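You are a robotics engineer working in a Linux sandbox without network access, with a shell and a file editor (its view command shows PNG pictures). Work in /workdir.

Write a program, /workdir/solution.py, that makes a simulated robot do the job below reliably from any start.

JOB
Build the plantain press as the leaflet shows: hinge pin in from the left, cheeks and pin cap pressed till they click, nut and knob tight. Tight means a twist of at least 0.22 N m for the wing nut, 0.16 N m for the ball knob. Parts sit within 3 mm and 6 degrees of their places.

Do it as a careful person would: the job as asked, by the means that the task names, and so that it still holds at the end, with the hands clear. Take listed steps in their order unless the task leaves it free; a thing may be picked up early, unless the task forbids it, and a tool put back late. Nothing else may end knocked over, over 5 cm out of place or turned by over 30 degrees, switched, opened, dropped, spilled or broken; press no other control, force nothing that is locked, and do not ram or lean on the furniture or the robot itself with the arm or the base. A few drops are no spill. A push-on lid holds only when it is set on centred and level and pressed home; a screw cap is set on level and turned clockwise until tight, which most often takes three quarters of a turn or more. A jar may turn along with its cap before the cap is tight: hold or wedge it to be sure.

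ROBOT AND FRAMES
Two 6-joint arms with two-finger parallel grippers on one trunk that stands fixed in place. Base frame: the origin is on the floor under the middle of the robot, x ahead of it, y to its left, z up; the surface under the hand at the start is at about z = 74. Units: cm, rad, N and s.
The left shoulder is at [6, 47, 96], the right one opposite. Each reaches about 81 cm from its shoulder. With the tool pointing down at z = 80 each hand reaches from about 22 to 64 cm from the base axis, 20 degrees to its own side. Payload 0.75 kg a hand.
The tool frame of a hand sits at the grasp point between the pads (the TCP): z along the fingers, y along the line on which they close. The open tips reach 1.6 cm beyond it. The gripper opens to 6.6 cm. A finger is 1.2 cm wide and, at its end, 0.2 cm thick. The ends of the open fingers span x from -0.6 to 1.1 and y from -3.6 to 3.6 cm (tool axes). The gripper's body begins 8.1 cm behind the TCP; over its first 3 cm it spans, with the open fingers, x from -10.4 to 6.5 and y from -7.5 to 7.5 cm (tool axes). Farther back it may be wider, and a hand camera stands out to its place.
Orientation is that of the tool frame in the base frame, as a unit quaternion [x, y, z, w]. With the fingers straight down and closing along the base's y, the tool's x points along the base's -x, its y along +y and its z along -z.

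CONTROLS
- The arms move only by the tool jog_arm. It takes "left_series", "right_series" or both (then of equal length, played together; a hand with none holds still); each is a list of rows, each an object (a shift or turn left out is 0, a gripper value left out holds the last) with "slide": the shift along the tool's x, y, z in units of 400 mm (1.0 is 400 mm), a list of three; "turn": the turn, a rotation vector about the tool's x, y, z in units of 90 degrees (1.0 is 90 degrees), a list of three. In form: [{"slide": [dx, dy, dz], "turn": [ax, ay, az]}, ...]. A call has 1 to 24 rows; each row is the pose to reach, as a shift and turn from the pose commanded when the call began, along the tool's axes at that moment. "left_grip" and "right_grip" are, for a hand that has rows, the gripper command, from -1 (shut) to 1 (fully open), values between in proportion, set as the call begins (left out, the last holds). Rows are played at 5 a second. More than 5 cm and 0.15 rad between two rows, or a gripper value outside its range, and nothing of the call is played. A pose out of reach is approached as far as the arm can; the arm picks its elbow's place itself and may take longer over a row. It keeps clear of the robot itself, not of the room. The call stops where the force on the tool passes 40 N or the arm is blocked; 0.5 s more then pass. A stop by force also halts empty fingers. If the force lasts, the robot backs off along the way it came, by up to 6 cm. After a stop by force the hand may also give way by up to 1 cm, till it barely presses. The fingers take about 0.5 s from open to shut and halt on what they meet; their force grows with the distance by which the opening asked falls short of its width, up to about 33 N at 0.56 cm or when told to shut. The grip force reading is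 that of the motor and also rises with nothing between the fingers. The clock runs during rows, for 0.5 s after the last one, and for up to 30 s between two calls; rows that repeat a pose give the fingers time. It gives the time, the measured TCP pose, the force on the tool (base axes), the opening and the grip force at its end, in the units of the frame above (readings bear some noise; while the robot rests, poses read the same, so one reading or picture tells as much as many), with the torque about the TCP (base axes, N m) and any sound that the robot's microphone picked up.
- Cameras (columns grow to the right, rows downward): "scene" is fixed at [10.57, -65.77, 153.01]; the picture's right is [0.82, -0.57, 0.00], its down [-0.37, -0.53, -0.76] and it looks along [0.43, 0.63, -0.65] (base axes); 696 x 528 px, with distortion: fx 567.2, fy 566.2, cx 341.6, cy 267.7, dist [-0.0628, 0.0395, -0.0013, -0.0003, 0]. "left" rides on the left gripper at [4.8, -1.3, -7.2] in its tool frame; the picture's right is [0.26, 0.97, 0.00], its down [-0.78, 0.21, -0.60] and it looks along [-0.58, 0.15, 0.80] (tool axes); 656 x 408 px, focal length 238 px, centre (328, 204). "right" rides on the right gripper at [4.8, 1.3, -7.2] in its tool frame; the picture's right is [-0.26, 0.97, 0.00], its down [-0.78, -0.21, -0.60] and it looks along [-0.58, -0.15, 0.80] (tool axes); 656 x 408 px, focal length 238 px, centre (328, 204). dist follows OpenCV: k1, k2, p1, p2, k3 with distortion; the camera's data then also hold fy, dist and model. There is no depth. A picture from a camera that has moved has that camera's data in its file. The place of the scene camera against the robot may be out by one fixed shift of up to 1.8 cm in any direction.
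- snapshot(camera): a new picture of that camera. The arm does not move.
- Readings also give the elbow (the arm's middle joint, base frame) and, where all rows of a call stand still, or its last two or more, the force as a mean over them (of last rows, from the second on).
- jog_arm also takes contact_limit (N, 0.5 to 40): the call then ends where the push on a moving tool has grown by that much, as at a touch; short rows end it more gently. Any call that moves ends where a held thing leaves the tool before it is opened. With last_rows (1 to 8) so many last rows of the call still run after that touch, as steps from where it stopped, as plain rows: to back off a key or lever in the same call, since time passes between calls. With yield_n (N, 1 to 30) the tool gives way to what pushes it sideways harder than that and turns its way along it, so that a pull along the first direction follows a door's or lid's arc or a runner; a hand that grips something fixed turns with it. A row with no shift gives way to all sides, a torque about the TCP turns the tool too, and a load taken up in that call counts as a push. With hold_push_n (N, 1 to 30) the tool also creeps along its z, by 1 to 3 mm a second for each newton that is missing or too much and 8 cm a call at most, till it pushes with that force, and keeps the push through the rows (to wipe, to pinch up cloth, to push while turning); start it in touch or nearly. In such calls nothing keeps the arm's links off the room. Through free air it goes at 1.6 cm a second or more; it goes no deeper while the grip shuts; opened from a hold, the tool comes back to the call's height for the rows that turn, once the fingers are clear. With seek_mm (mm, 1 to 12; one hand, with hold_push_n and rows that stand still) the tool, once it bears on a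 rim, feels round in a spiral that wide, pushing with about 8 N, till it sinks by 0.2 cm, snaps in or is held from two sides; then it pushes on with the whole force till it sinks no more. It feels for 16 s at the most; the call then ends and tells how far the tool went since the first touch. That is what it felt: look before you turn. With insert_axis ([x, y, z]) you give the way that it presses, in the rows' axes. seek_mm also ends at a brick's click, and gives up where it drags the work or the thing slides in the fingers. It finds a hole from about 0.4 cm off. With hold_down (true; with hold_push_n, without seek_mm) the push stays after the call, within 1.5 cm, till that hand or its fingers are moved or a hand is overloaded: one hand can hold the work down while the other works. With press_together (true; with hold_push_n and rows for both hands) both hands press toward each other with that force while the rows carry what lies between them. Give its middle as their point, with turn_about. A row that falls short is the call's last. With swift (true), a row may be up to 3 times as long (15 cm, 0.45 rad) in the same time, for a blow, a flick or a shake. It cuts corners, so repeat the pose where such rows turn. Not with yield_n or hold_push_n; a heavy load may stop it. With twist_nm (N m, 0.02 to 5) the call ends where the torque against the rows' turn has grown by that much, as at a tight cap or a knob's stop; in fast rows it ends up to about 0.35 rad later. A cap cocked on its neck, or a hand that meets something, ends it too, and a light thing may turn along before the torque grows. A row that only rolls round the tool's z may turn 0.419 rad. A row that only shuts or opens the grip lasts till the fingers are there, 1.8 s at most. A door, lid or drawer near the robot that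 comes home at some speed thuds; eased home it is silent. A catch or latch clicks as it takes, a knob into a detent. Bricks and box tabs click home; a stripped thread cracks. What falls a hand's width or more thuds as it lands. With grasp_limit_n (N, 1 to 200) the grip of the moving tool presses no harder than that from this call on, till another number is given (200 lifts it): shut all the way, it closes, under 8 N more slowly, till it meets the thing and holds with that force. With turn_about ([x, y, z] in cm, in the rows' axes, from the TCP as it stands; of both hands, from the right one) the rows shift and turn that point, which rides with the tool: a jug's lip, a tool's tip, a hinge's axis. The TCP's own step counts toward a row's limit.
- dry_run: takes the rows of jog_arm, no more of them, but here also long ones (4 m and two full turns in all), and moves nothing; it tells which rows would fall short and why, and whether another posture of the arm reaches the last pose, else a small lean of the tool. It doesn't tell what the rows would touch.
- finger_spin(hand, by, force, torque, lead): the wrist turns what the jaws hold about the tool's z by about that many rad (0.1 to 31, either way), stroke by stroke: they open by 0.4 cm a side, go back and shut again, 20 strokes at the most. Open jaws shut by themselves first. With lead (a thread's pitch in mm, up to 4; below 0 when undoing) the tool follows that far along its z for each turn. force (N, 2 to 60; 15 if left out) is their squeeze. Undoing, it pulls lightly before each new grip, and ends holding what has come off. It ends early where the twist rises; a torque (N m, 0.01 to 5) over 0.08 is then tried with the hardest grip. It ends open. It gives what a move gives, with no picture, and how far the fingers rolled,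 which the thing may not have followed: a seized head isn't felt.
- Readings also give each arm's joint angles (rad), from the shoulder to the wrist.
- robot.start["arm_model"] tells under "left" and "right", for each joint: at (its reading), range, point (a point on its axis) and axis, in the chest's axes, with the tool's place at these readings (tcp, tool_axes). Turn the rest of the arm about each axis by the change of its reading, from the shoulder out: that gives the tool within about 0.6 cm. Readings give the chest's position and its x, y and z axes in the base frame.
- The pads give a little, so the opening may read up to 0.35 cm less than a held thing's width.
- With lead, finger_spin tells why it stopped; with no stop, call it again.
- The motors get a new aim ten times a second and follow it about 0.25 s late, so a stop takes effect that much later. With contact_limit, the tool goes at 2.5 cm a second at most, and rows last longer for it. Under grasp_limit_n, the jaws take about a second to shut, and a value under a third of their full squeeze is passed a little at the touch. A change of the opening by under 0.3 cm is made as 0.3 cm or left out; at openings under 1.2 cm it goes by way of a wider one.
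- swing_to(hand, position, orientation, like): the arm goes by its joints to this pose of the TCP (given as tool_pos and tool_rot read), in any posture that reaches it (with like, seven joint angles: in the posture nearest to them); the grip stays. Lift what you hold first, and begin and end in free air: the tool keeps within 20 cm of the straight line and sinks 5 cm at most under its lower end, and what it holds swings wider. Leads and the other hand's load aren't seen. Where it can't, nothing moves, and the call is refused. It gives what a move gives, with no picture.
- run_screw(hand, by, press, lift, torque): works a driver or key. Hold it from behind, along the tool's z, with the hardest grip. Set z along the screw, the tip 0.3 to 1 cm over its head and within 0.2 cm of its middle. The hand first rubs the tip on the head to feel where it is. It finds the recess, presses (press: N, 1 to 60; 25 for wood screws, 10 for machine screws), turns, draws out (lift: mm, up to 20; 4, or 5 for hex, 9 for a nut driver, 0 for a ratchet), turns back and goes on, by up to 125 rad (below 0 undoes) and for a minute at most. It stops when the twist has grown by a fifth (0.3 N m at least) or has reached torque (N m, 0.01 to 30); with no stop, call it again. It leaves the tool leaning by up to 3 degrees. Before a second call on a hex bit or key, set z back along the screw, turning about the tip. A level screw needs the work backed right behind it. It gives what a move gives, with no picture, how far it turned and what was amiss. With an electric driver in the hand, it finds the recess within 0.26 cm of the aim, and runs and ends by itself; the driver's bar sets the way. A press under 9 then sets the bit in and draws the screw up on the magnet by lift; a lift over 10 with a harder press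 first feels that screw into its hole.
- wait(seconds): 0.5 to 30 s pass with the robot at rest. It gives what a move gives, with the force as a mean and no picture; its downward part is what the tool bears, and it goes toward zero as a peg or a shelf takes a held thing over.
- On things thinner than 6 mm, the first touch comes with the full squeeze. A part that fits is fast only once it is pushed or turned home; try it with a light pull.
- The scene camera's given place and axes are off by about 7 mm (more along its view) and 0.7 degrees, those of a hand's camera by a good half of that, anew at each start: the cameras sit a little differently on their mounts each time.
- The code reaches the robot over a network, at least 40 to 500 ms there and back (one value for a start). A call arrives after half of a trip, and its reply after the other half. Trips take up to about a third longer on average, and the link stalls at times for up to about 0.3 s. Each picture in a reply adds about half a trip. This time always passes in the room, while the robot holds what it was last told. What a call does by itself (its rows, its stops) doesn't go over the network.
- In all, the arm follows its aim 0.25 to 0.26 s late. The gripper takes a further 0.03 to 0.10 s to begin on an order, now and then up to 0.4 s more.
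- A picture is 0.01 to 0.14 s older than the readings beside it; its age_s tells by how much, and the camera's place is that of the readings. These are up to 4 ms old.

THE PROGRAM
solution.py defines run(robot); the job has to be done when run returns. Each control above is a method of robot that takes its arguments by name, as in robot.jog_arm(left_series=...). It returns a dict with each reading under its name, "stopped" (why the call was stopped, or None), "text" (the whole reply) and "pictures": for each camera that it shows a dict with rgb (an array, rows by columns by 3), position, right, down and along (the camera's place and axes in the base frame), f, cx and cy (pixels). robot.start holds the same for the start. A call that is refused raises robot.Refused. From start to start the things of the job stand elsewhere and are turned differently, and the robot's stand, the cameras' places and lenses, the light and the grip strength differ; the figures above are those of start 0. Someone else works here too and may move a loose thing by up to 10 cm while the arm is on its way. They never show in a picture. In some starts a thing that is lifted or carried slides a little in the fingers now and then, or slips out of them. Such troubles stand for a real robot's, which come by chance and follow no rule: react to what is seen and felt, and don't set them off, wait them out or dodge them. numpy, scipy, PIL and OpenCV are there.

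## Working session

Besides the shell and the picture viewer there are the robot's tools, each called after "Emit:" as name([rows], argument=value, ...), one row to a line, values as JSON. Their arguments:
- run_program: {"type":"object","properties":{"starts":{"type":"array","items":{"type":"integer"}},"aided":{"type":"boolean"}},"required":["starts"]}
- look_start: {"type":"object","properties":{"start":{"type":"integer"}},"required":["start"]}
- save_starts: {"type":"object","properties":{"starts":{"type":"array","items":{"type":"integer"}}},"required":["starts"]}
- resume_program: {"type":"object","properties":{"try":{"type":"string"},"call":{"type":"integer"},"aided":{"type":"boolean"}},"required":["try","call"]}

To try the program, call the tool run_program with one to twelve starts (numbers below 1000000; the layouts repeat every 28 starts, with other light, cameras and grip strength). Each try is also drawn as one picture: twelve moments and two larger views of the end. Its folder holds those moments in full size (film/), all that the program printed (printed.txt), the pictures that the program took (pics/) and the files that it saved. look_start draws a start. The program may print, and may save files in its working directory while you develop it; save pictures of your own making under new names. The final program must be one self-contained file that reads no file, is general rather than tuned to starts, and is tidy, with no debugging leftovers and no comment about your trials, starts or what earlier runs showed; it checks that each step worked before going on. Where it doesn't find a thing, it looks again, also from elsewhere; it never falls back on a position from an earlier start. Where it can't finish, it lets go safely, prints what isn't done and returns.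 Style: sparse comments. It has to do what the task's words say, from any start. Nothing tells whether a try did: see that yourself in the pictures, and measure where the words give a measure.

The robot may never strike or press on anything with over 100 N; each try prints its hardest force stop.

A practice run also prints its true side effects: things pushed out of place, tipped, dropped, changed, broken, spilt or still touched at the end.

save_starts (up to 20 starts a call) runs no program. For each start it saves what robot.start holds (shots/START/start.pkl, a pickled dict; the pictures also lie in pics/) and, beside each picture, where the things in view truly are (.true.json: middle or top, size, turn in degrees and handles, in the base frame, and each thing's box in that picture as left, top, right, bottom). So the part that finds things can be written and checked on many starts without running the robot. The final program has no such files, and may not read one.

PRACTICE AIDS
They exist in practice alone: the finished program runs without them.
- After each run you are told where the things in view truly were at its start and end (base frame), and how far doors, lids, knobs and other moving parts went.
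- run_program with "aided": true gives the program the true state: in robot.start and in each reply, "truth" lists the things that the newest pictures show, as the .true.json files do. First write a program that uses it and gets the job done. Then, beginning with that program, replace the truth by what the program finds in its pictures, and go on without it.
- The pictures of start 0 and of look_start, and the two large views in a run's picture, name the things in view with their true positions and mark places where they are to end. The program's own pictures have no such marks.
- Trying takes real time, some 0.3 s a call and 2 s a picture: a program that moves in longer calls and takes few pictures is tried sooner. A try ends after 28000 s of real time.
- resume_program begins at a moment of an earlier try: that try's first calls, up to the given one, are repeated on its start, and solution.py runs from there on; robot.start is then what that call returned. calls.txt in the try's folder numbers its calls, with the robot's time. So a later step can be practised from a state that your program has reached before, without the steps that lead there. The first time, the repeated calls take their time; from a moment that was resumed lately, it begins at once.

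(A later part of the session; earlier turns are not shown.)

Emit:
resume_program(try="038_start0", call=393)

```text
start 0: the program ran to its end; ended at 894 s after 89 calls; force stops 0; side effects: none; picture: runs/044_start0/film.png
truly, at the start (base frame, cm): press base middle [58.1, 11.1, 75.2], turned -87.0 degrees; lever stop middle [44.3, 41.8, 77.7], turned -89.0 degrees; cup mould middle [60.1, 30.2, 76.6], turned -89.0 degrees; punch middle [45.6, 29.9, 78.8], turned -89.0 degrees; press lever middle [48.5, -17.2, 78.1], turned -92.0 degrees; hinge pin middle [51.8, 38.9, 76.8], turned 1.0 degrees; thick washer middle [41.1, -8.4, 76.3], turned -92.0 degrees; hinge cheek middle [59.8, 44.7, 79.4], turned -89.0 degrees; hinge cheek middle [59.9, 38.7, 79.4], turned -89.0 degrees; pin cap middle [41.3, -1.9, 76.2], turned -2.0 degrees; wing nut middle [49.3, -3.7, 76.3], turned -92.0 degrees; ball knob middle [56.7, -5.4, 77.7], turned -92.0 degrees; press board middle [52.5, 36.0, 75.4], turned -89.0 degrees; lever board middle [49.1, -9.7, 75.4], turned -92.0 degrees
truly, at the end (base frame, cm): press base middle [38.4, 12.2, 75.2], turned -165.0 degrees; lever stop middle [37.0, 17.6, 77.5], turned 135.0 degrees; cup mould middle [38.7, 11.3, 77.1], turned 174.0 degrees; punch middle [38.9, 11.2, 80.6], turned 97.0 degrees; press lever middle [38.4, 13.3, 81.8], turned -167.0 degrees; hinge pin middle [40.6, 4.0, 81.0], turned 103.0 degrees; thick washer middle [38.9, 11.1, 82.3], turned -170.0 degrees; hinge cheek middle [43.1, 4.7, 79.0], turned -166.0 degrees; hinge cheek middle [38.1, 3.3, 79.0], turned -165.0 degrees; pin cap middle [36.3, 2.9, 80.9], turned -75.0 degrees; wing nut middle [38.9, 11.2, 83.6], turned 10.0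 degrees; press board middle [53.2, 36.5, 75.4], turned -86.0 degrees; lever board middle [48.8, -12.6, 75.4], turned -87.0 degrees
.04  0.03] at rim [-0.04 -0.02  1.5 ]
[419 743s v6] probe [-0.11 -0.01  1.06  1.11  0.26 -0.41] [-0.6 -2.2 -0.7]
[421 745s v7] down [-0.1  -0.08  0.86  0.81  0.19 -0.02] [-4.1 -6.2 -0.6]
[422 748s v7] let go [  0.89  -0.06   9.36   0.35  -0.1  -19.95]
[424 750s v8] find nut 0.69 [ -0.12  -0.12   0.75   0.33  -0.08 -20.48]
[424 750s v8] checkpoint nut on
[430 767s v9] find nut 0.86 [ -0.11  -0.01   0.74   0.28  -0.06 -20.05]
[432 770s v10] find nut 0.75 [ -0.1    0.01   0.73   0.27   0.02 -20.11]
[435 776s v10] above 0.91 [ 0.02 -0.03 -0.84  0.07  0.11  0.07]
[437 780s v10] above 0.84 [ 0.9 -0.6  3.8] [ 0.05 -0.1   0.07] 1.67
[439 786s v10] stroke 0.36 [-0.06  0.27] 0.11 1.67
[441 792s v10] stroke 0.24 [-0.14  0.26] 0.12 1.67
[443 798s v10] stroke 0.17 [-0.05  0.3 ] 0.12 1.67
[445 806s v10] stroke 0.09 [-0.12  0.31] 0.08 1.67
[447 813s v10] stroke 0.06 [0.04 0.36] 0.08 1.56
[449 819s v10] stroke -0.01 [-0.07  0.33] 0.12 1.56
[451 825s v10] stroke -0.05 [-0.03  0.37] 0.09 1.56
[453 832s v10] stroke -0.14 [-0.05  0.38] 0.11 1.56
[455 838s v10] stroke -0.2 [-0.05  0.37] 0.06 1.56
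[457 844s v10] stroke -0.23 [-0.09  0.34] 0.14 1.56
[459 850s v10] stroke -0.24 [-0.07  0.31] 0.15 1.56
[461 856s v10] stroke -0.28 [-0.01  0.37] 0.29 1.6
[463 863s v10] stroke -0.19 [0.44 1.36] 2.19 1.84
[465 868s v10] ROBOT jog_arm ['stopped in row 9 (left hand): the held thing left the tool']
[466 869s v10] stroke -0.31 [-0.07  2.44] 0.06 0.0
[466 869s v10] checkpoint spun nut
[466 869s v10] tighten 0.43 0.06 -48.34
[467 871s v10] tighten 0.36 0.13 -56.54
[468 872s v10] tighten 0.4 0.09 -64.79
[469 874s v10] tighten 0.39 0.1 -72.46
[470 876s v10] tighten 0.42 0.07 -80.65
[471 877s v10] tighten 0.43 0.06 -88.44
[472 879s v10] tighten 0.45 0.04 -96.84
[473 880s v10] tighten 0.42 0.07 -104.66
[474 882s v10] tighten 0.41 0.08 -112.87
[475 884s v10] tighten 0.39 0.1 -120.85
[476 885s v10] tighten 0.4 0.09 -128.72
[477 887s v10] tighten 0.43 0.06 -136.5
Traceback (most recent call last):
  File "solution.py", line 1179, in run
    try: main(Spy(robot))
         ~~~~^^^^^^^^^^^^
  File "solution.py", line 1186, in main
    S.screw_down(p,t);checkpoint(S,p)
    ~~~~~~~~~~~~^^^^^
  File "solution.py", line 1123, in screw_down
    self.find(arm, part)
    ~~~~~~~~~^^^^^^^^^^^
  File "solution.py", line 901, in find
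    under = self.see(arm, holder, view)
  File "solution.py", line 807, in see
    raise Trouble(f'the {holder} is not to be seen')
<run_path>.Trouble: the base is not to be seen
```

```bash
cd /workdir; ls; wc -l src/*.py m*.py dbg.py; cat build.sh
```

```text
D.pkl
__pycache__
build.sh
cal.py
dbg.py
dev.py
fb.py
fd2.py
ff.pkl
ff.py
fitdims.py
fits.pkl
k2.py
k3.py
k4.py
k5.py
k6.py
kin.py
lay.py
m1.py
m2.py
m3.py
m4.py
mont.py
pics
runs
shots
show.py
solution.py
src
start0
sup.py
t1.py
t2.py
t3.py
t4.py
t5.py
t6.py
t7.py
t8.py
tr.py
v
zoom.py
  120 src/a_geom.py
   75 src/b_models.py
  177 src/c_vision.py
  205 src/d_arm.py
  123 src/e_scene.py
   58 src/f_plan.py
  365 src/g_job.py
    3 m1.py
    9 m2.py
   28 m3.py
    6 m4.py
   14 mont.py
   58 dbg.py
 1241 total
#!/bin/bash
# usage: build.sh [main file [run checkpoint]]   (no argument: final program)
cd /workdir
if [ -n "$1" ]; then
  cat src/[a-y]_*.py dbg.py $1 > solution.py
  if [ -n "$2" ]; then python3 - "$2" "$3" <<'P'
import sys,glob,pickle,zlib,base64
f=glob.glob(f'/workdir/runs/{sys.argv[1]}*/ck_{sys.argv[2]}.pkl')[-1];b=open(f,'rb').read()
open('/workdir/solution.py','a').write('\nCHECKPOINT = %r\n'%base64.b64encode(zlib.compress(b)).decode())
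print(f.split('/')[-2],'call',pickle.loads(b)[0])
P
  else echo 'CHECKPOINT = None' >> solution.py; fi
else cat src/[a-y]_*.py | grep -v '^ *\(note\|checkpoint\)(' > solution.py; fi
python3 -m py_compile solution.py
```

```bash
cd /workdir; cat src/a_geom.py src/b_models.py
```

```text
"""Builds the plantain press with two arms, guided by the hand cameras.

Every thing is a set of convex solids whose edges are fitted to the pictures. Poses are 4 x 4 matrices, in cm.
"""
from collections import namedtuple

import cv2
import numpy as np
from scipy.spatial import ConvexHull
from scipy.spatial.transform import Rotation

inv = np.linalg.inv
norm = np.linalg.norm


def shift(x=0.0, y=0.0, z=0.0):
    T = np.eye(4)
    T[:3, 3] = x, y, z
    return T


def twist(v):
    T = shift(*v[:3])
    T[:3, :3] = Rotation.from_rotvec(v[3:]).as_matrix()
    return T


def untwist(T):
    return np.r_[T[:3, 3], Rotation.from_matrix(T[:3, :3]).as_rotvec()]


def turn(axis, degrees):
    return twist(np.r_[0, 0, 0, np.radians(degrees) * np.eye(3)['xyz'.index(axis)]])


def frame(x, y, z, origin):
    T = shift(*origin)
    T[:3, :3] = Rotation.from_matrix(np.stack([x, y, z], 1)).as_matrix()
    return T


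def flat(x, y, yaw):
    return shift(x, y, TABLE) @ turn('z', yaw)


def between(A, B, s):
    return A @ twist(s * untwist(inv(A) @ B))


def spreads(lengths, degrees):
    return np.diag(np.r_[np.broadcast_to(lengths, 3), np.radians(np.broadcast_to(degrees, 3))] ** 2)


def moved_spread(spread, T):
    """The covariance of a frame's pose, for a second frame T that is fixed in it."""
    back = T[:3, :3].T
    A = np.block([[back, back @ np.cross(np.eye(3), T[:3, 3]).T], [np.zeros((3, 3)), back]])
    return A @ spread @ A.T


def carry(T, points):
    return np.asarray(points, float) @ T[:3, :3].T + T[:3, 3]


def heading(T):
    return np.degrees(np.arctan2(T[1, 0] - T[0, 1], T[0, 0] + T[1, 1]))


def angle(T):
    return np.degrees(norm(untwist(T)[3:]))


class Shape:
    """Convex solids, each with its planes, its edges and a colour."""

    def __init__(self, solids=()):
        self.solids = list(solids)

    def __add__(self, other):
        return Shape(self.solids + other.solids)

    def at(self, T):
        back = inv(T)
        return Shape((planes @ back, carry(T, ends), sides, colour) for planes, ends, sides, colour in self.solids)

    def corners(self):
        return np.concatenate([ends.reshape(-1, 3) for _, ends, _, _ in self.solids])


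def solid(points, colour):
    hull = ConvexHull(points)
    _, first, face = np.unique(hull.equations.round(4) + 0.0, axis=0, return_index=True, return_inverse=True)
    ends, sides = [], []
    for i, corners in enumerate(hull.simplices):
        for k, j in enumerate(hull.neighbors[i]):
            if j > i and face[i] != face[j]:
                ends.append(hull.points[np.delete(corners, k)])
                sides.append((face[i], face[j]))
    return Shape([(hull.equations[first], np.array(ends), np.array(sides), colour)])


def box(x, y, z, colour):
    x, y = [(-v / 2, v / 2) if np.isscalar(v) else v for v in (x, y)]
    return solid([(a, b, c) for a in x for b in y for c in z], colour)


def lathe(profile, colour, sides=28):
    a = np.arange(sides) * 2 * np.pi / sides
    grow = 2 / (1 + np.cos(np.pi / sides))
    return solid([(grow * r * np.cos(t), grow * r * np.sin(t), z) for r, z in profile for t in a], colour)


def rod(diameter, z, colour):
    return lathe([(diameter / 2, z[0]), (diameter / 2, z[1])], colour, 28 if diameter > 1.5 else 16)


def ball(diameter, z, colour):
    a = np.linspace(-1.45, 1.45, 13)
    return lathe(zip(diameter / 2 * np.cos(a), z + diameter / 2 * np.sin(a)), colour, 24)


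TABLE = 74.0
TRUNK_FRONT = 19.0
ALONG_Y = turn('x', -90)


def finger(side):
    blade = [(x, y, 1.524) for x in (0.825, -0.15) for y in (0, 0.213)]
    blade += [(1.8, 0.55, -3.94), (-2.72, 0.712, -5.556), (1.824, 2.4, -3.447), (-2, 3, -5.8)]
    knuckle = [(1.756 + 0.974 * np.cos(a), y - 0.097 * np.sin(a), -5.223 + 0.974 * np.sin(a) + 0.099 * y)
               for y in (0.75, 2.637) for a in np.arange(32) * np.pi / 16]
    root = [(x, y, z) for x, z in ((2.4, -5.9), (2.4, -7.0), (-2.4, -5.9), (-2.4, -8.0)) for y in (0.9, 2.7)]
    return [solid(np.multiply(points, [1, side, 1]), 'finger') for points in (blade, knuckle, root)]


FINGERS = finger(-1), finger(1)


def fingers(width, pieces=(0, 1, 2)):
    return sum((FINGERS[k][i].at(shift(0, (k - 0.5) * width)) for k in (0, 1) for i in pieces), Shape())


def wing(side):
    outline = ((0.8, 0.5), (1.6, 0.75), (2.05, 1.4), (1.95, 1.95), (1.6, 2.1), (1.2, 1.9), (0.8, 1.2))
    return solid([(x, side * y, z) for y, z in outline for x in (-0.18, 0.18)], 'steel')


CHEEK = (box(4.35, 1.36, (1.5, 8.03), 'green') + box(2.95, 1.0, (0, 1.5), 'green')
         + rod(0.92, (-0.69, 0.69), 'slot').at(shift(z=6.1) @ ALONG_Y))
PLINTH = solid([(a * (12 - inset), b * (5.98 - inset), z) for a in (-1, 1) for b in (-1, 1)
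                for inset, z in ((0, 0.17), (0, 2.33), (0.1, 2.4))], 'green')
RACK = box(5.2, 2.5, (1.0, 2.9), 'oak')
SHAPES = {
    'base': (PLINTH + rod(4.58, (2.4, 2.41), 'slot').at(shift(1.0))
             + rod(1.28, (2.4, 2.41), 'slot').at(shift(-5.5))
             + box(3.05, 1.07, (2.4, 2.41), 'slot').at(shift(8.5, 2.6))
             + box(3.05, 1.07, (2.4, 2.41), 'slot').at(shift(8.5, -2.6))),
    'press board': (box(25, 24, (0.1, 1.05), 'oak') + RACK.at(shift(7.5, 8.5)) + RACK.at(shift(7.5, 2.5))
                    + rod(2.2, (1.0, 2.7), 'oak').at(shift(-8, 6))),
    'lever board': box(25, 24, (0.1, 1.05), 'oak'),
    'right cheek': CHEEK,
    'left cheek': CHEEK,
    'cup': rod(5.82, (0.6, 2.57), 'white') + rod(4.5, (0, 0.6), 'white') + rod(4.92, (2.57, 2.58), 'hollow'),
    'stop': lathe(((1.09, 1.3), (1.09, 4.55), (0.95, 4.7)), 'black') + rod(1.2, (0, 1.3), 'black'),
    'punch': (rod(4.42, (1.45, 3.0), 'beech') + rod(3.4, (0, 1.45), 'beech') + box(1.2, 1.2, (3.0, 4.75), 'steel')
              + rod(0.78, (4.75, 7.25), 'steel')),
    'lever': (box((-13.58, 9.27), 3.62, (0, 2.19), 'beech') + box(1.33, 1.33, (2.19, 2.2), 'bore')
              + rod(0.92, (-1.82, 1.82), 'bore').at(shift(7.5, 0, 1.1) @ ALONG_Y)
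              + rod(0.76, (2.19, 3.8), 'steel').at(shift(-11.8))),
    'pin': (rod(0.74, (-7.9, 0), 'steel') + rod(1.75, (0, 1.2), 'steel')).at(ALONG_Y),
    'cap': lathe(((0.82, -1.8), (0.99, -1.55), (0.99, 0)), 'red').at(ALONG_Y),
    'washer': rod(2.7, (0, 0.5), 'brass') + rod(0.95, (0.5, 0.51), 'bore'),
    'nut': rod(1.72, (0, 1.25), 'steel') + rod(0.85, (1.25, 1.26), 'bore') + wing(-1) + wing(1),
    'knob': ball(3.7, 3.15, 'black') + lathe(((1.1, 0), (1.2, 1.9)), 'black'),
}
HOLDERS = ['base', 'press board', 'lever board']

# Part: its board, its place on that board, its place on the base.
PARTS = {
    'right cheek': ('press board', (7.5, 2.5, 1.4), (8.5, -2.6, 0.9)),
    'left cheek': ('press board', (7.5, 8.5, 1.4), (8.5, 2.6, 0.9)),
    'cup': ('press board', (7.5, -6, 1.3), (1, 0, 1.8)),
    'stop': ('press board', (-8, 6, 1.4), (-5.5, 0, 1.1)),
    'punch': ('press board', (-7, -6, 1.2), (1, 0, 2.9)),
    'lever': ('lever board', (1.8, -7.5, 2.2), (1, 0, 5.9)),
    'pin': ('press board', (-0.5, 6.27, 2.8), (8.5, 3.3, 7.0)),
    'cap': ('lever board', (-8, 8.4, 2.2), (8.5, -3.6, 7.0)),
    'washer': ('lever board', (-8, 1, 2.12), (1, 0, 8.1)),
    'nut': ('lever board', (0, 6, 1.2), (1, 0, 8.6)),
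    'knob': ('lever board', (7.5, 4.5, 1.2), (-10.8, 0, 8.1)),
}
# Part: the part that it goes onto, and where on that one.
HOSTS = {'cap': ('pin', (0, -6.9, 0)), 'washer': ('punch', (0, 0, 5.2)), 'nut': ('punch', (0, 0, 5.7)),
         'knob': ('lever', (-11.8, 0, 2.2))}
```

```bash
cd /workdir; cat src/c_vision.py src/d_arm.py
```

```text
# Colours: log(red / green), log(blue / green) and log brightness against the table's, with their spreads.
COLOURS = {
    'table': ((0.0, 0.0, -0.25), (0.11, 0.16, 0.6)),
    'green': ((-0.6, -0.42, -0.9), (0.27, 0.24, 0.7)),
    'slot': ((-0.35, -0.35, -1.7), (0.3, 0.3, 0.6)),
    'oak': ((0.3, -0.62, -0.3), (0.12, 0.2, 0.7)),
    'beech': ((0.25, -0.38, -0.1), (0.12, 0.2, 0.6)),
    'bore': ((0.35, -0.45, -1.0), (0.2, 0.3, 0.6)),
    'white': ((0.02, -0.04, 0.15), (0.1, 0.15, 0.35)),
    'hollow': ((0.08, -0.12, -0.7), (0.16, 0.25, 0.8)),
    'steel': ((0.02, -0.06, -0.15), (0.14, 0.25, 0.6)),
    'black': ((0.02, 0.0, -1.6), (0.18, 0.22, 0.42)),
    'red': ((1.1, -0.05, -0.6), (0.35, 0.2, 0.7)),
    'brass': ((0.22, -1.0, -0.3), (0.13, 0.25, 0.7)),
}
COLOURS['finger'] = COLOURS['black']
NAMES = list(COLOURS)
MEANS, SPREADS = np.array(list(COLOURS.values())).transpose(1, 0, 2)
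TABLE_ID, FINGER_ID = NAMES.index('table'), NAMES.index('finger')


def tones(rgb):
    c = np.log(rgb + 8.0)
    return np.stack([c[..., 0] - c[..., 1], c[..., 2] - c[..., 1], np.log(rgb.mean(-1) + 8.0)], -1)


def table_tone(rgb):
    t = tones(cv2.blur(rgb, (5, 5))[::4, ::4].astype(np.float32)).reshape(-1, 3)
    t = t[(abs(t[:, 0] - 0.05) < 0.22) & (abs(t[:, 1] + 0.08) < 0.26) & (t[:, 2] > 4.2)]
    return np.median(t, 0) if len(t) > 200 else None


class View:
    """One picture. Shapes are given to it in the camera's frame."""

    def __init__(self, picture, grey):
        self.rgb = picture['rgb']
        self.image = cv2.GaussianBlur(self.rgb.astype(np.float32), (0, 0), 0.6)
        self.f = picture['f']
        self.centre = np.array([picture['cx'], picture['cy']]) - 0.5
        self.size = np.array(self.rgb.shape[1::-1])
        self.pose = frame(*[picture[k] for k in ('right', 'down', 'along', 'position')])
        self.grey = grey

    def pixels(self, points):
        return self.f * points[..., :2] / np.maximum(points[..., 2:], 1e-3) + self.centre

    def rays(self, uv):
        return np.concatenate([(uv - self.centre) / self.f, np.ones_like(uv[..., :1])], -1)

    def inside(self, uv, margin=2):
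        return ((uv > margin) & (uv < self.size - 1 - margin)).all(-1)

    def sample(self, uv):
        return cv2.remap(self.image, uv.astype(np.float32), None, cv2.INTER_LINEAR, borderMode=cv2.BORDER_REPLICATE)

    def likeness(self, rgb, colour):
        d = (tones(rgb) - self.grey - MEANS[colour]) / SPREADS[colour]
        return 1 / (1 + ((d ** 2).sum(-1) / 5) ** 3)

    def cast(self, shape, uv):
        """Depth, solid and colour that the model shows at these pixels."""
        rays = self.rays(uv)
        depth, owner = np.full(len(uv), np.inf), np.full(len(uv), -1)
        for i, (planes, ends, _, _) in enumerate(shape.solids):
            points, pick = ends.reshape(-1, 3), np.arange(len(uv))
            if points[:, 2].min() > 0.1:
                seen = self.pixels(points)
                pick = pick[((uv >= seen.min(0)) & (uv <= seen.max(0))).all(1)]
            slope = rays[pick] @ planes[:, :3].T + 1e-12
            t = -planes[:, 3] / slope
            near, far = np.where(slope < 0, t, 0).max(1), np.where(slope > 0, t, np.inf).min(1)
            hit = (near < far) & (near > 0) & (near < depth[pick])
            depth[pick[hit]], owner[pick[hit]] = near[hit], i
        return depth, owner, np.array([NAMES.index(s[3]) for s in shape.solids] + [TABLE_ID])[owner]

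    def edges(self, shape, others, step):
        """Points on the shape's visible edges, their normals in the picture and the colours on either side."""
        lines, owners = [], []
        for i, (planes, ends, sides, _) in enumerate(shape.solids):
            front = (planes[:, 3] > 0)[sides]
            sharp = (planes[sides[:, 0], :3] * planes[sides[:, 1], :3]).sum(1) < 0.6
            lines.append(ends[(front[:, 0] != front[:, 1]) | (front[:, 0] & sharp)])
            owners.append(np.full(len(lines[-1]), i))
        lines, owners = np.concatenate(lines), np.concatenate(owners)
        keep = lines[:, :, 2].max(1) > 1.6
        a, b, owners = lines[keep, 0], lines[keep, 1], owners[keep]
        for p, q in ((a, b), (b, a)):
            cut = p[:, 2] < 1.5
            p[cut] += (q - p)[cut] * ((1.5 - p[cut, 2]) / (q - p)[cut, 2])[:, None]
        along = self.pixels(b) - self.pixels(a)
        length = norm(along, axis=1) + 1e-9
        marks = np.arange(step / 2, length.sum(), step)
        line = np.searchsorted(np.cumsum(length), marks)
        s = 1 - (np.cumsum(length)[line] - marks) / length[line]
        s = s * a[line, 2] / (s * a[line, 2] + (1 - s) * b[line, 2])
        points = a[line] + s[:, None] * (b - a)[line]
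        keep = self.inside(self.pixels(points), 4)
        points, line = points[keep], line[keep]
        normal = (along / length[:, None])[line] @ [[0, 1], [-1, 0]]
        uv, whole = self.pixels(points), shape + others
        depth, owner, colour = [v.reshape(2, -1) for v in self.cast(whole, np.r_[uv - normal, uv + normal])]
        own = owner == owners[line]
        hidden = self.cast(whole, uv)[0] < points[:, 2] - 0.06
        keep = own.any(0) & ~hidden & ~(~own & (depth < points[:, 2] - 0.6)).any(0)
        if shape.solids[0][3] != 'finger':
            keep &= (self.cast(others, np.r_[uv - 3 * normal, uv + 3 * normal])[2] != FINGER_ID).reshape(2, -1).all(0)
        keep &= (colour != FINGER_ID).any(0)
        return points[keep], normal[keep], colour[:, keep]

    def profile(self, uv, normal, colour, reach):
        """How well each place along each normal looks like the edge that is expected there."""
        t = np.arange(-reach - 3, reach + 3.1, 0.5)
        line = uv[:, None] + t[:, None] * normal[:, None]
        side = (normal @ [[0, 1.2], [-1.2, 0]])[:, None]
        rgb = (self.sample(line) + self.sample(line + side) + self.sample(line - side)) / 3
        before, after = rgb[:, 2:-10], rgb[:, 10:-2]
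        slope = norm(rgb[:, 2:] - rgb[:, :-2], axis=-1)
        low, mid, high = slope[:, 4:-6], slope[:, 5:-5], slope[:, 6:-4]
        place = t[6:-6] + 0.25 * np.clip((high - low) / (2 * mid - low - high + 1e-6), -1, 1)
        contrast = norm(np.log((after + 12) / (before + 12)), axis=-1)
        score = ((mid >= low) & (mid > high)) * contrast ** 3 / (contrast ** 3 + 0.2 ** 3)
        first, second = colour[0][:, None], colour[1][:, None]
        beyond = [np.maximum(self.likeness(c, k), 0.25 * (k == TABLE_ID)) for c, k in ((before, first), (after, second))]
        expected = ((MEANS[second] - MEANS[first]) * (tones(after) - tones(before)) * [3, 3, 1]).sum(-1)
        score *= beyond[0] * beyond[1] * np.where(first == second, 0.4, np.where(expected > 0, 1, 0.2))
        return place, score * self.inside(line[:, 6:-6])

    def fit(self, shape, prior, spread, others, reach, start=None, step=4):
        """Moves the shape's pose until its edges match. spread is the covariance of the prior, in the shape's
        own axes. Returns the pose, the share of the edges that were found and the covariance."""
        pose, weight = prior if start is None else start, inv(spread)
        for wide, narrow in ((reach, max(reach / 5, 1.5)), (max(reach / 3, 3), 1.2), (2.5, 0.7)):
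            points, normal, colour = self.edges(shape.at(pose), others, step)
            if len(points) < 8:
                return prior, 0.0, spread
            place, score = self.profile(self.pixels(points), normal, colour, int(1.3 * wide) + 1)
            pull = self.f / points[:, 2:] * np.c_[normal, -(normal * points[:, :2]).sum(1) / points[:, 2]]
            pull = pull @ pose[:3, :3]
            jacobian = np.c_[pull, np.cross(carry(inv(pose), points), pull)]
            offset, move = untwist(inv(prior) @ pose), np.zeros(6)
            for sigma in np.geomspace(wide / 1.5, narrow, 10):
                w = score * np.exp(-0.5 * ((place - (jacobian @ move)[:, None]) / sigma) ** 2)
                total = w.sum(1) + 1e-9
                trust = total / (total + 0.15) / max(0.5 * sigma, 1.0) ** 2 * step / 8
                info = jacobian.T @ (jacobian * trust[:, None]) + weight
                move = np.linalg.solve(info, jacobian.T @ (trust * (w * place).sum(1) / total) - weight @ offset)
            pose = pose @ twist(move)
        plain = colour[0] != colour[1]
        return pose, (total[plain] > 0.1).sum() / max(plain.sum(), 8), inv(info)

    def candidates(self, camera, shape, others, yaws, count):
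        """Likely places of a thing that lies on the table, from a plan view of its first solid's colour."""
        cell, corner = 0.4, np.array([15.0, -45.0])
        body = Shape(shape.solids[:1]).corners()
        plan = corner + cell * np.stack(np.meshgrid(np.arange(190), np.arange(270), indexing='ij'), -1)
        points = carry(inv(camera), np.dstack([plan, np.full(plan.shape[:2], TABLE + 0.75 * body[:, 2].max())]))
        uv = self.pixels(points)
        seen = self.inside(uv) & (points[..., 2] > 3)
        seen[seen] = self.cast(others, uv[seen])[2] != FINGER_ID
        match = self.likeness(self.sample(uv), NAMES.index(shape.solids[0][3]))
        match = np.where(seen, 2 * match - 1, 0).astype(np.float32)
        half, found = int(norm(body[:, :2], axis=1).max() / cell) + 6, []
        for yaw in yaws:
            outline = cv2.convexHull((carry(turn('z', yaw), body)[:, 1::-1] / cell + half).round().astype(np.int32))
            inner = cv2.fillConvexPoly(np.zeros((2 * half + 1,) * 2, np.float32), outline, 1)
            rim = cv2.dilate(inner, np.ones((7, 7))) - inner
            score = cv2.filter2D(match, -1, inner / inner.sum() - 0.5 * rim / rim.sum(), borderType=cv2.BORDER_CONSTANT)
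            peaks = (score == cv2.dilate(score, np.ones((half, half)))) & (score > 0.3)
            found += [(s, *xy, yaw) for s, xy in zip(score[peaks], plan[peaks])]
        best = []
        for _, x, y, yaw in sorted(found, reverse=True):
            if len(best) < count and all(np.hypot(x - a, y - b) > half * cell / 2 for a, b, _ in best):
                best.append((x, y, yaw))
        return best


class Trouble(Exception):
    pass


DOWN = turn('y', 180)
JOINTS = [0, 1, 3, 4, 5, 6]
FINE_JOINTS = [1, 3, 4]
STIFFNESS = np.array([70, 265, 227, 35, 58, 25.0])
FULL_OPENING = 6.6


def hand(x, y, z, yaw=0.0, tilt=0.0):
    """Tool pose with the fingers down, leaning by tilt toward the heading yaw, where its camera looks."""
    return shift(x, y, z) @ turn('z', yaw) @ turn('y', -tilt) @ DOWN


class Arm:
    """Moves in true poses: it makes up for the joints' offsets (fix) and for their friction (slack)."""

    def __init__(self, robot, side):
        self.robot, self.side = robot, side
        model, chest = robot.start['arm_model'][side], np.array(robot.start['chest position'])
        self.zero, self.limits = np.array(model['at'])[JOINTS], np.array(model['range'])[JOINTS]
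        self.points = np.array(model['point'])[JOINTS] + chest
        self.axes = np.array(model['axis'])[JOINTS]
        self.axes /= norm(self.axes, axis=1)[:, None]
        self.tool = frame(*np.array(model['tool_axes']), model['tcp'] + chest)
        self.fix = np.zeros(9)
        self.slack = np.c_[[0, -18, -8, 0, 0, 0], [5.5, 13, 7, 2, 2.5, 5]] * 1e-3
        self.doubt = np.array([np.diag([3e-3 + 0.3 * abs(sag), 0.2 * band]) ** 2 for sag, band in self.slack])
        self.held, self.in_hand, self.busy, self.heard = None, None, False, ''
        self.read(robot.start)
        self.aim = self.forward(self.q)[0]
        picture = robot.start['pictures'][side]
        self.mount = inv(self.aim) @ View(picture, None).pose
        self.grey = table_tone(picture['rgb'])

    def forward(self, q):
        T, axes, points = np.eye(4), [], []
        for axis, point, change in zip(self.axes, self.points, q - self.zero):
            axes.append(T[:3, :3] @ axis)
            points.append(carry(T, point))
            T = T @ shift(*point) @ twist(np.r_[0, 0, 0, axis * change]) @ shift(*-point)
        T = T @ self.tool
        return T, np.c_[np.cross(axes, T[:3, 3] - points), axes].T

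    def backward(self, goal, q):
        scale = np.r_[1, 1, 1, 20, 20, 20]
        for _ in range(25):
            T, jacobian = self.forward(q)
            error, jacobian = scale * np.r_[goal[:3, 3] - T[:3, 3], untwist(goal @ inv(T))[3:]], scale[:, None] * jacobian
            if norm(error) < 1e-3:
                break
            step = np.linalg.solve(jacobian.T @ jacobian + 0.02 * np.eye(6), jacobian.T @ error)
            q = q + step / max(1, abs(step).max() / 0.3)
        return q

    def joints(self, goal, near):
        return self.backward(shift(*-self.fix[6:]) @ goal, near + self.fix[:6]) - self.fix[:6]

    def true_pose(self, q, fix):
        return shift(*fix[6:]) @ self.forward(q + fix[:6])[0]

    @property
    def pose(self):
        return self.true_pose(self.q, self.fix)

    def stretch(self, goal):
        """Distance from the shoulder to the wrist; the straight arm has 60.6."""
        return norm(carry(goal, [0, 0, -20]) - self.points[1] - self.fix[6:])

    def read(self, reply):
        key = self.side + '_'
        T = shift(*reply[key + 'tool_pos'])
        T[:3, :3] = Rotation.from_quat(reply[key + 'tool_rot']).as_matrix()
        self.q = self.backward(T, np.array(reply[key + 'joint angles'])[JOINTS])
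        self.width = reply[key + 'width']
        self.force = np.array(reply.get(key + 'mean force', reply[key + 'ft_force']))
        self.moment = np.array(reply[key + 'moment'])
        self.heard += ' '.join(line for line in reply['text'].splitlines() if line.startswith('heard'))

    def rows(self, poses):
        rows = [untwist(inv(self.aim) @ T) for T in poses]
        return [{'slide': (v[:3] / 40).tolist(), 'turn': (v[3:] / (np.pi / 2)).tolist()} for v in rows]

    def poses(self, aims):
        poses = [self.aim]
        for q in aims:
            last, T = poses[-1], self.forward(q)[0]
            step = untwist(inv(last) @ T)
            count = int(max(norm(step[:3]) / 4.5, norm(step[3:]) / 0.14)) + 1
            poses += [between(last, T, s / count) for s in range(1, count + 1)]
        return np.array(poses[1:])

    def after(self, reply, aim):
        self.read(reply)
        self.aim = aim
        if reply['stopped']:
            self.take_over()
        return reply['stopped']

    def take_over(self):
        """Makes the commanded pose a known one; rows count from it."""
        q = self.q + self.slack[:, 0]
        self.aim = self.forward(q)[0]
        self.read(self.robot.swing_to(hand=self.side, position=self.aim[:3, 3].tolist(), like=np.insert(q, 2, 0).tolist(),
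                                      orientation=Rotation.from_matrix(self.aim[:3, :3]).as_quat().tolist()))

    def play(self, aims, **options):
        """Sends joint aims, at most 24 to a call. Returns why they were stopped, or None."""
        poses = self.poses(aims)
        for part in np.array_split(poses, -(-len(poses) // 24)):
            stopped = self.after(self.robot.jog_arm(**{self.side + '_series': self.rows(part)}, **options), part[-1])
            if stopped:
                return stopped

    def path(self, goals, pace):
        """Joint aims along straight lines, each ahead of its joint by the friction; also the last joints."""
        start, q, way, aims = self.pose, self.q, np.zeros(6), []
        for goal in goals:
            move = untwist(inv(start) @ goal)
            count = int(max(norm(move[:3]) / pace, norm(move[3:]) / 0.08, 0) * 1.25) + 1
            for s in np.arange(1, count + 1) / count:
                q, last = self.joints(between(start, goal, s - 0.25 * np.sin(2 * np.pi * s) / (2 * np.pi)), q), q
                way = np.clip(way + (q - last) / 1.5e-3, -1, 1)
                aims.append(q + self.slack[:, 0] + way * self.slack[:, 1])
            start = goal
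        if norm(self.true_pose(q, self.fix)[:3, 3] - start[:3, 3]) > 0.5:
            raise Trouble(f'the {self.side} hand cannot reach {start[:3, 3].round()}')
        return aims, q, way

    def learn(self, q, way, travel, noise):
        """Updates each joint's sag and friction from how far it fell short of q."""
        self.doubt[:, 0, 0] += (2e-4 + min(travel, 0.7) * np.array([1, 5, 3, 2, 2, 1]) * 1e-3) ** 2
        self.doubt[:, 1, 1] += (0.02 * self.slack[:, 1]) ** 2
        for j in np.flatnonzero(abs(way) == 1):
            h = np.array([1, way[j]])
            gain = self.doubt[j] @ h / (h @ self.doubt[j] @ h + noise ** 2)
            self.slack[j] += gain * np.clip(q[j] - self.q[j], -0.015, 0.015)
            self.doubt[j] -= np.outer(gain, h @ self.doubt[j])

    def move(self, *goals, pace=2.5, free=True, **options):
        aims, q, way = self.path(goals, pace)
        travel = abs(q - self.q).max()
        rest = q + self.slack[:, 0] + 0.3 * way * self.slack[:, 1]
        stopped = self.play(aims + [aims[-1], rest], **options)
        if free and not stopped:
            self.learn(q, way, travel, 2.5e-3 if pace < 1.3 else 5e-3)
        return stopped

    def swings(self, point):
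        """How a point of the tool moves with each joint."""
        T, jacobian = self.forward(self.q + self.fix[:6])
        return jacobian[:3] + np.cross(jacobian[3:].T, T[:3, :3] @ point).T

    def fine_step(self, point, step):
        """Turns of the shoulder and the wrist that shift this point of the tool; the other joints stay stuck."""
        jacobian, change = self.swings(point)[:, FINE_JOINTS], np.zeros(6)
        change[FINE_JOINTS] = np.linalg.solve(jacobian.T @ jacobian + 4 * np.eye(3), jacobian.T @ step)
        return change

    def creep(self, change):
        lead, still = np.where(abs(change) > 8e-4, np.sign(change), 0) * self.slack[:, 1], self.q + self.slack[:, 0]
        count = 2 + int(abs(change).max() / 6e-3)
        aims = [still + lead + change * s / count for s in range(1, count + 1)]
        return self.play(aims + [aims[-1], aims[-1] - 0.7 * lead])

    def settle(self, goal, point, way, within):
        """Brings a point of the tool to its place, most exactly across the direction way."""
        place = carry(goal, point)
        for _ in range(6):
            miss = place - carry(self.pose, point)
            if norm(miss) > 0.35 or angle(inv(goal) @ self.pose) > 1.0:
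                self.move(goal, pace=0.5)
            elif norm(miss - 0.7 * (miss @ way) * way / (way @ way)) > within:
                self.creep(self.fine_step(point, miss))
            else:
                break

    def leaning(self, q, force):
        """Joint aims that press with this force (base axes) on what holds the tool at q."""
        push = self.forward(q)[1][:3].T @ force / 100 / STIFFNESS
        return q + self.slack[:, 0] + push

    def stir(self, point, place, way, force, radius):
        """Presses lightly along way while a point of the tool circles about a place."""
        across = np.linalg.svd(way[None])[2][1:]
        off = across.T @ across @ (place - carry(self.pose, point))
        start = self.leaning(self.q, force * way)
        start += np.clip((start - self.q - self.slack[:, 0]) / 2e-3, -1, 1) * self.slack[:, 1]
        circles = [radius * (0.3 + 0.7 * s) * np.array([np.cos(19 * s), np.sin(19 * s)]) for s in np.linspace(0, 1, 21)]
        return self.play([start + self.fine_step(point, off + c @ across) for c in circles] + [start, start])

    def opening(self, width):
        return {self.side + '_grip': float(np.clip(2 * width / FULL_OPENING - 1, -1, 1))}

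    def grip(self, width, rows=4):
        return self.play([self.q + self.slack[:, 0]] * rows, **self.opening(width))

    def roll(self, q, degrees, wait, **options):
        """Holds the joint aims q for some rows, then turns the hand clockwise."""
        start, count = self.forward(q)[0], int(abs(degrees) / 23) + 1
        poses = [start] * wait + [start @ turn('z', degrees * s / count) for s in range(1, count + 1)]
        return self.after(self.robot.jog_arm(**{self.side + '_series': self.rows(poses)}, **options), poses[-1])
```

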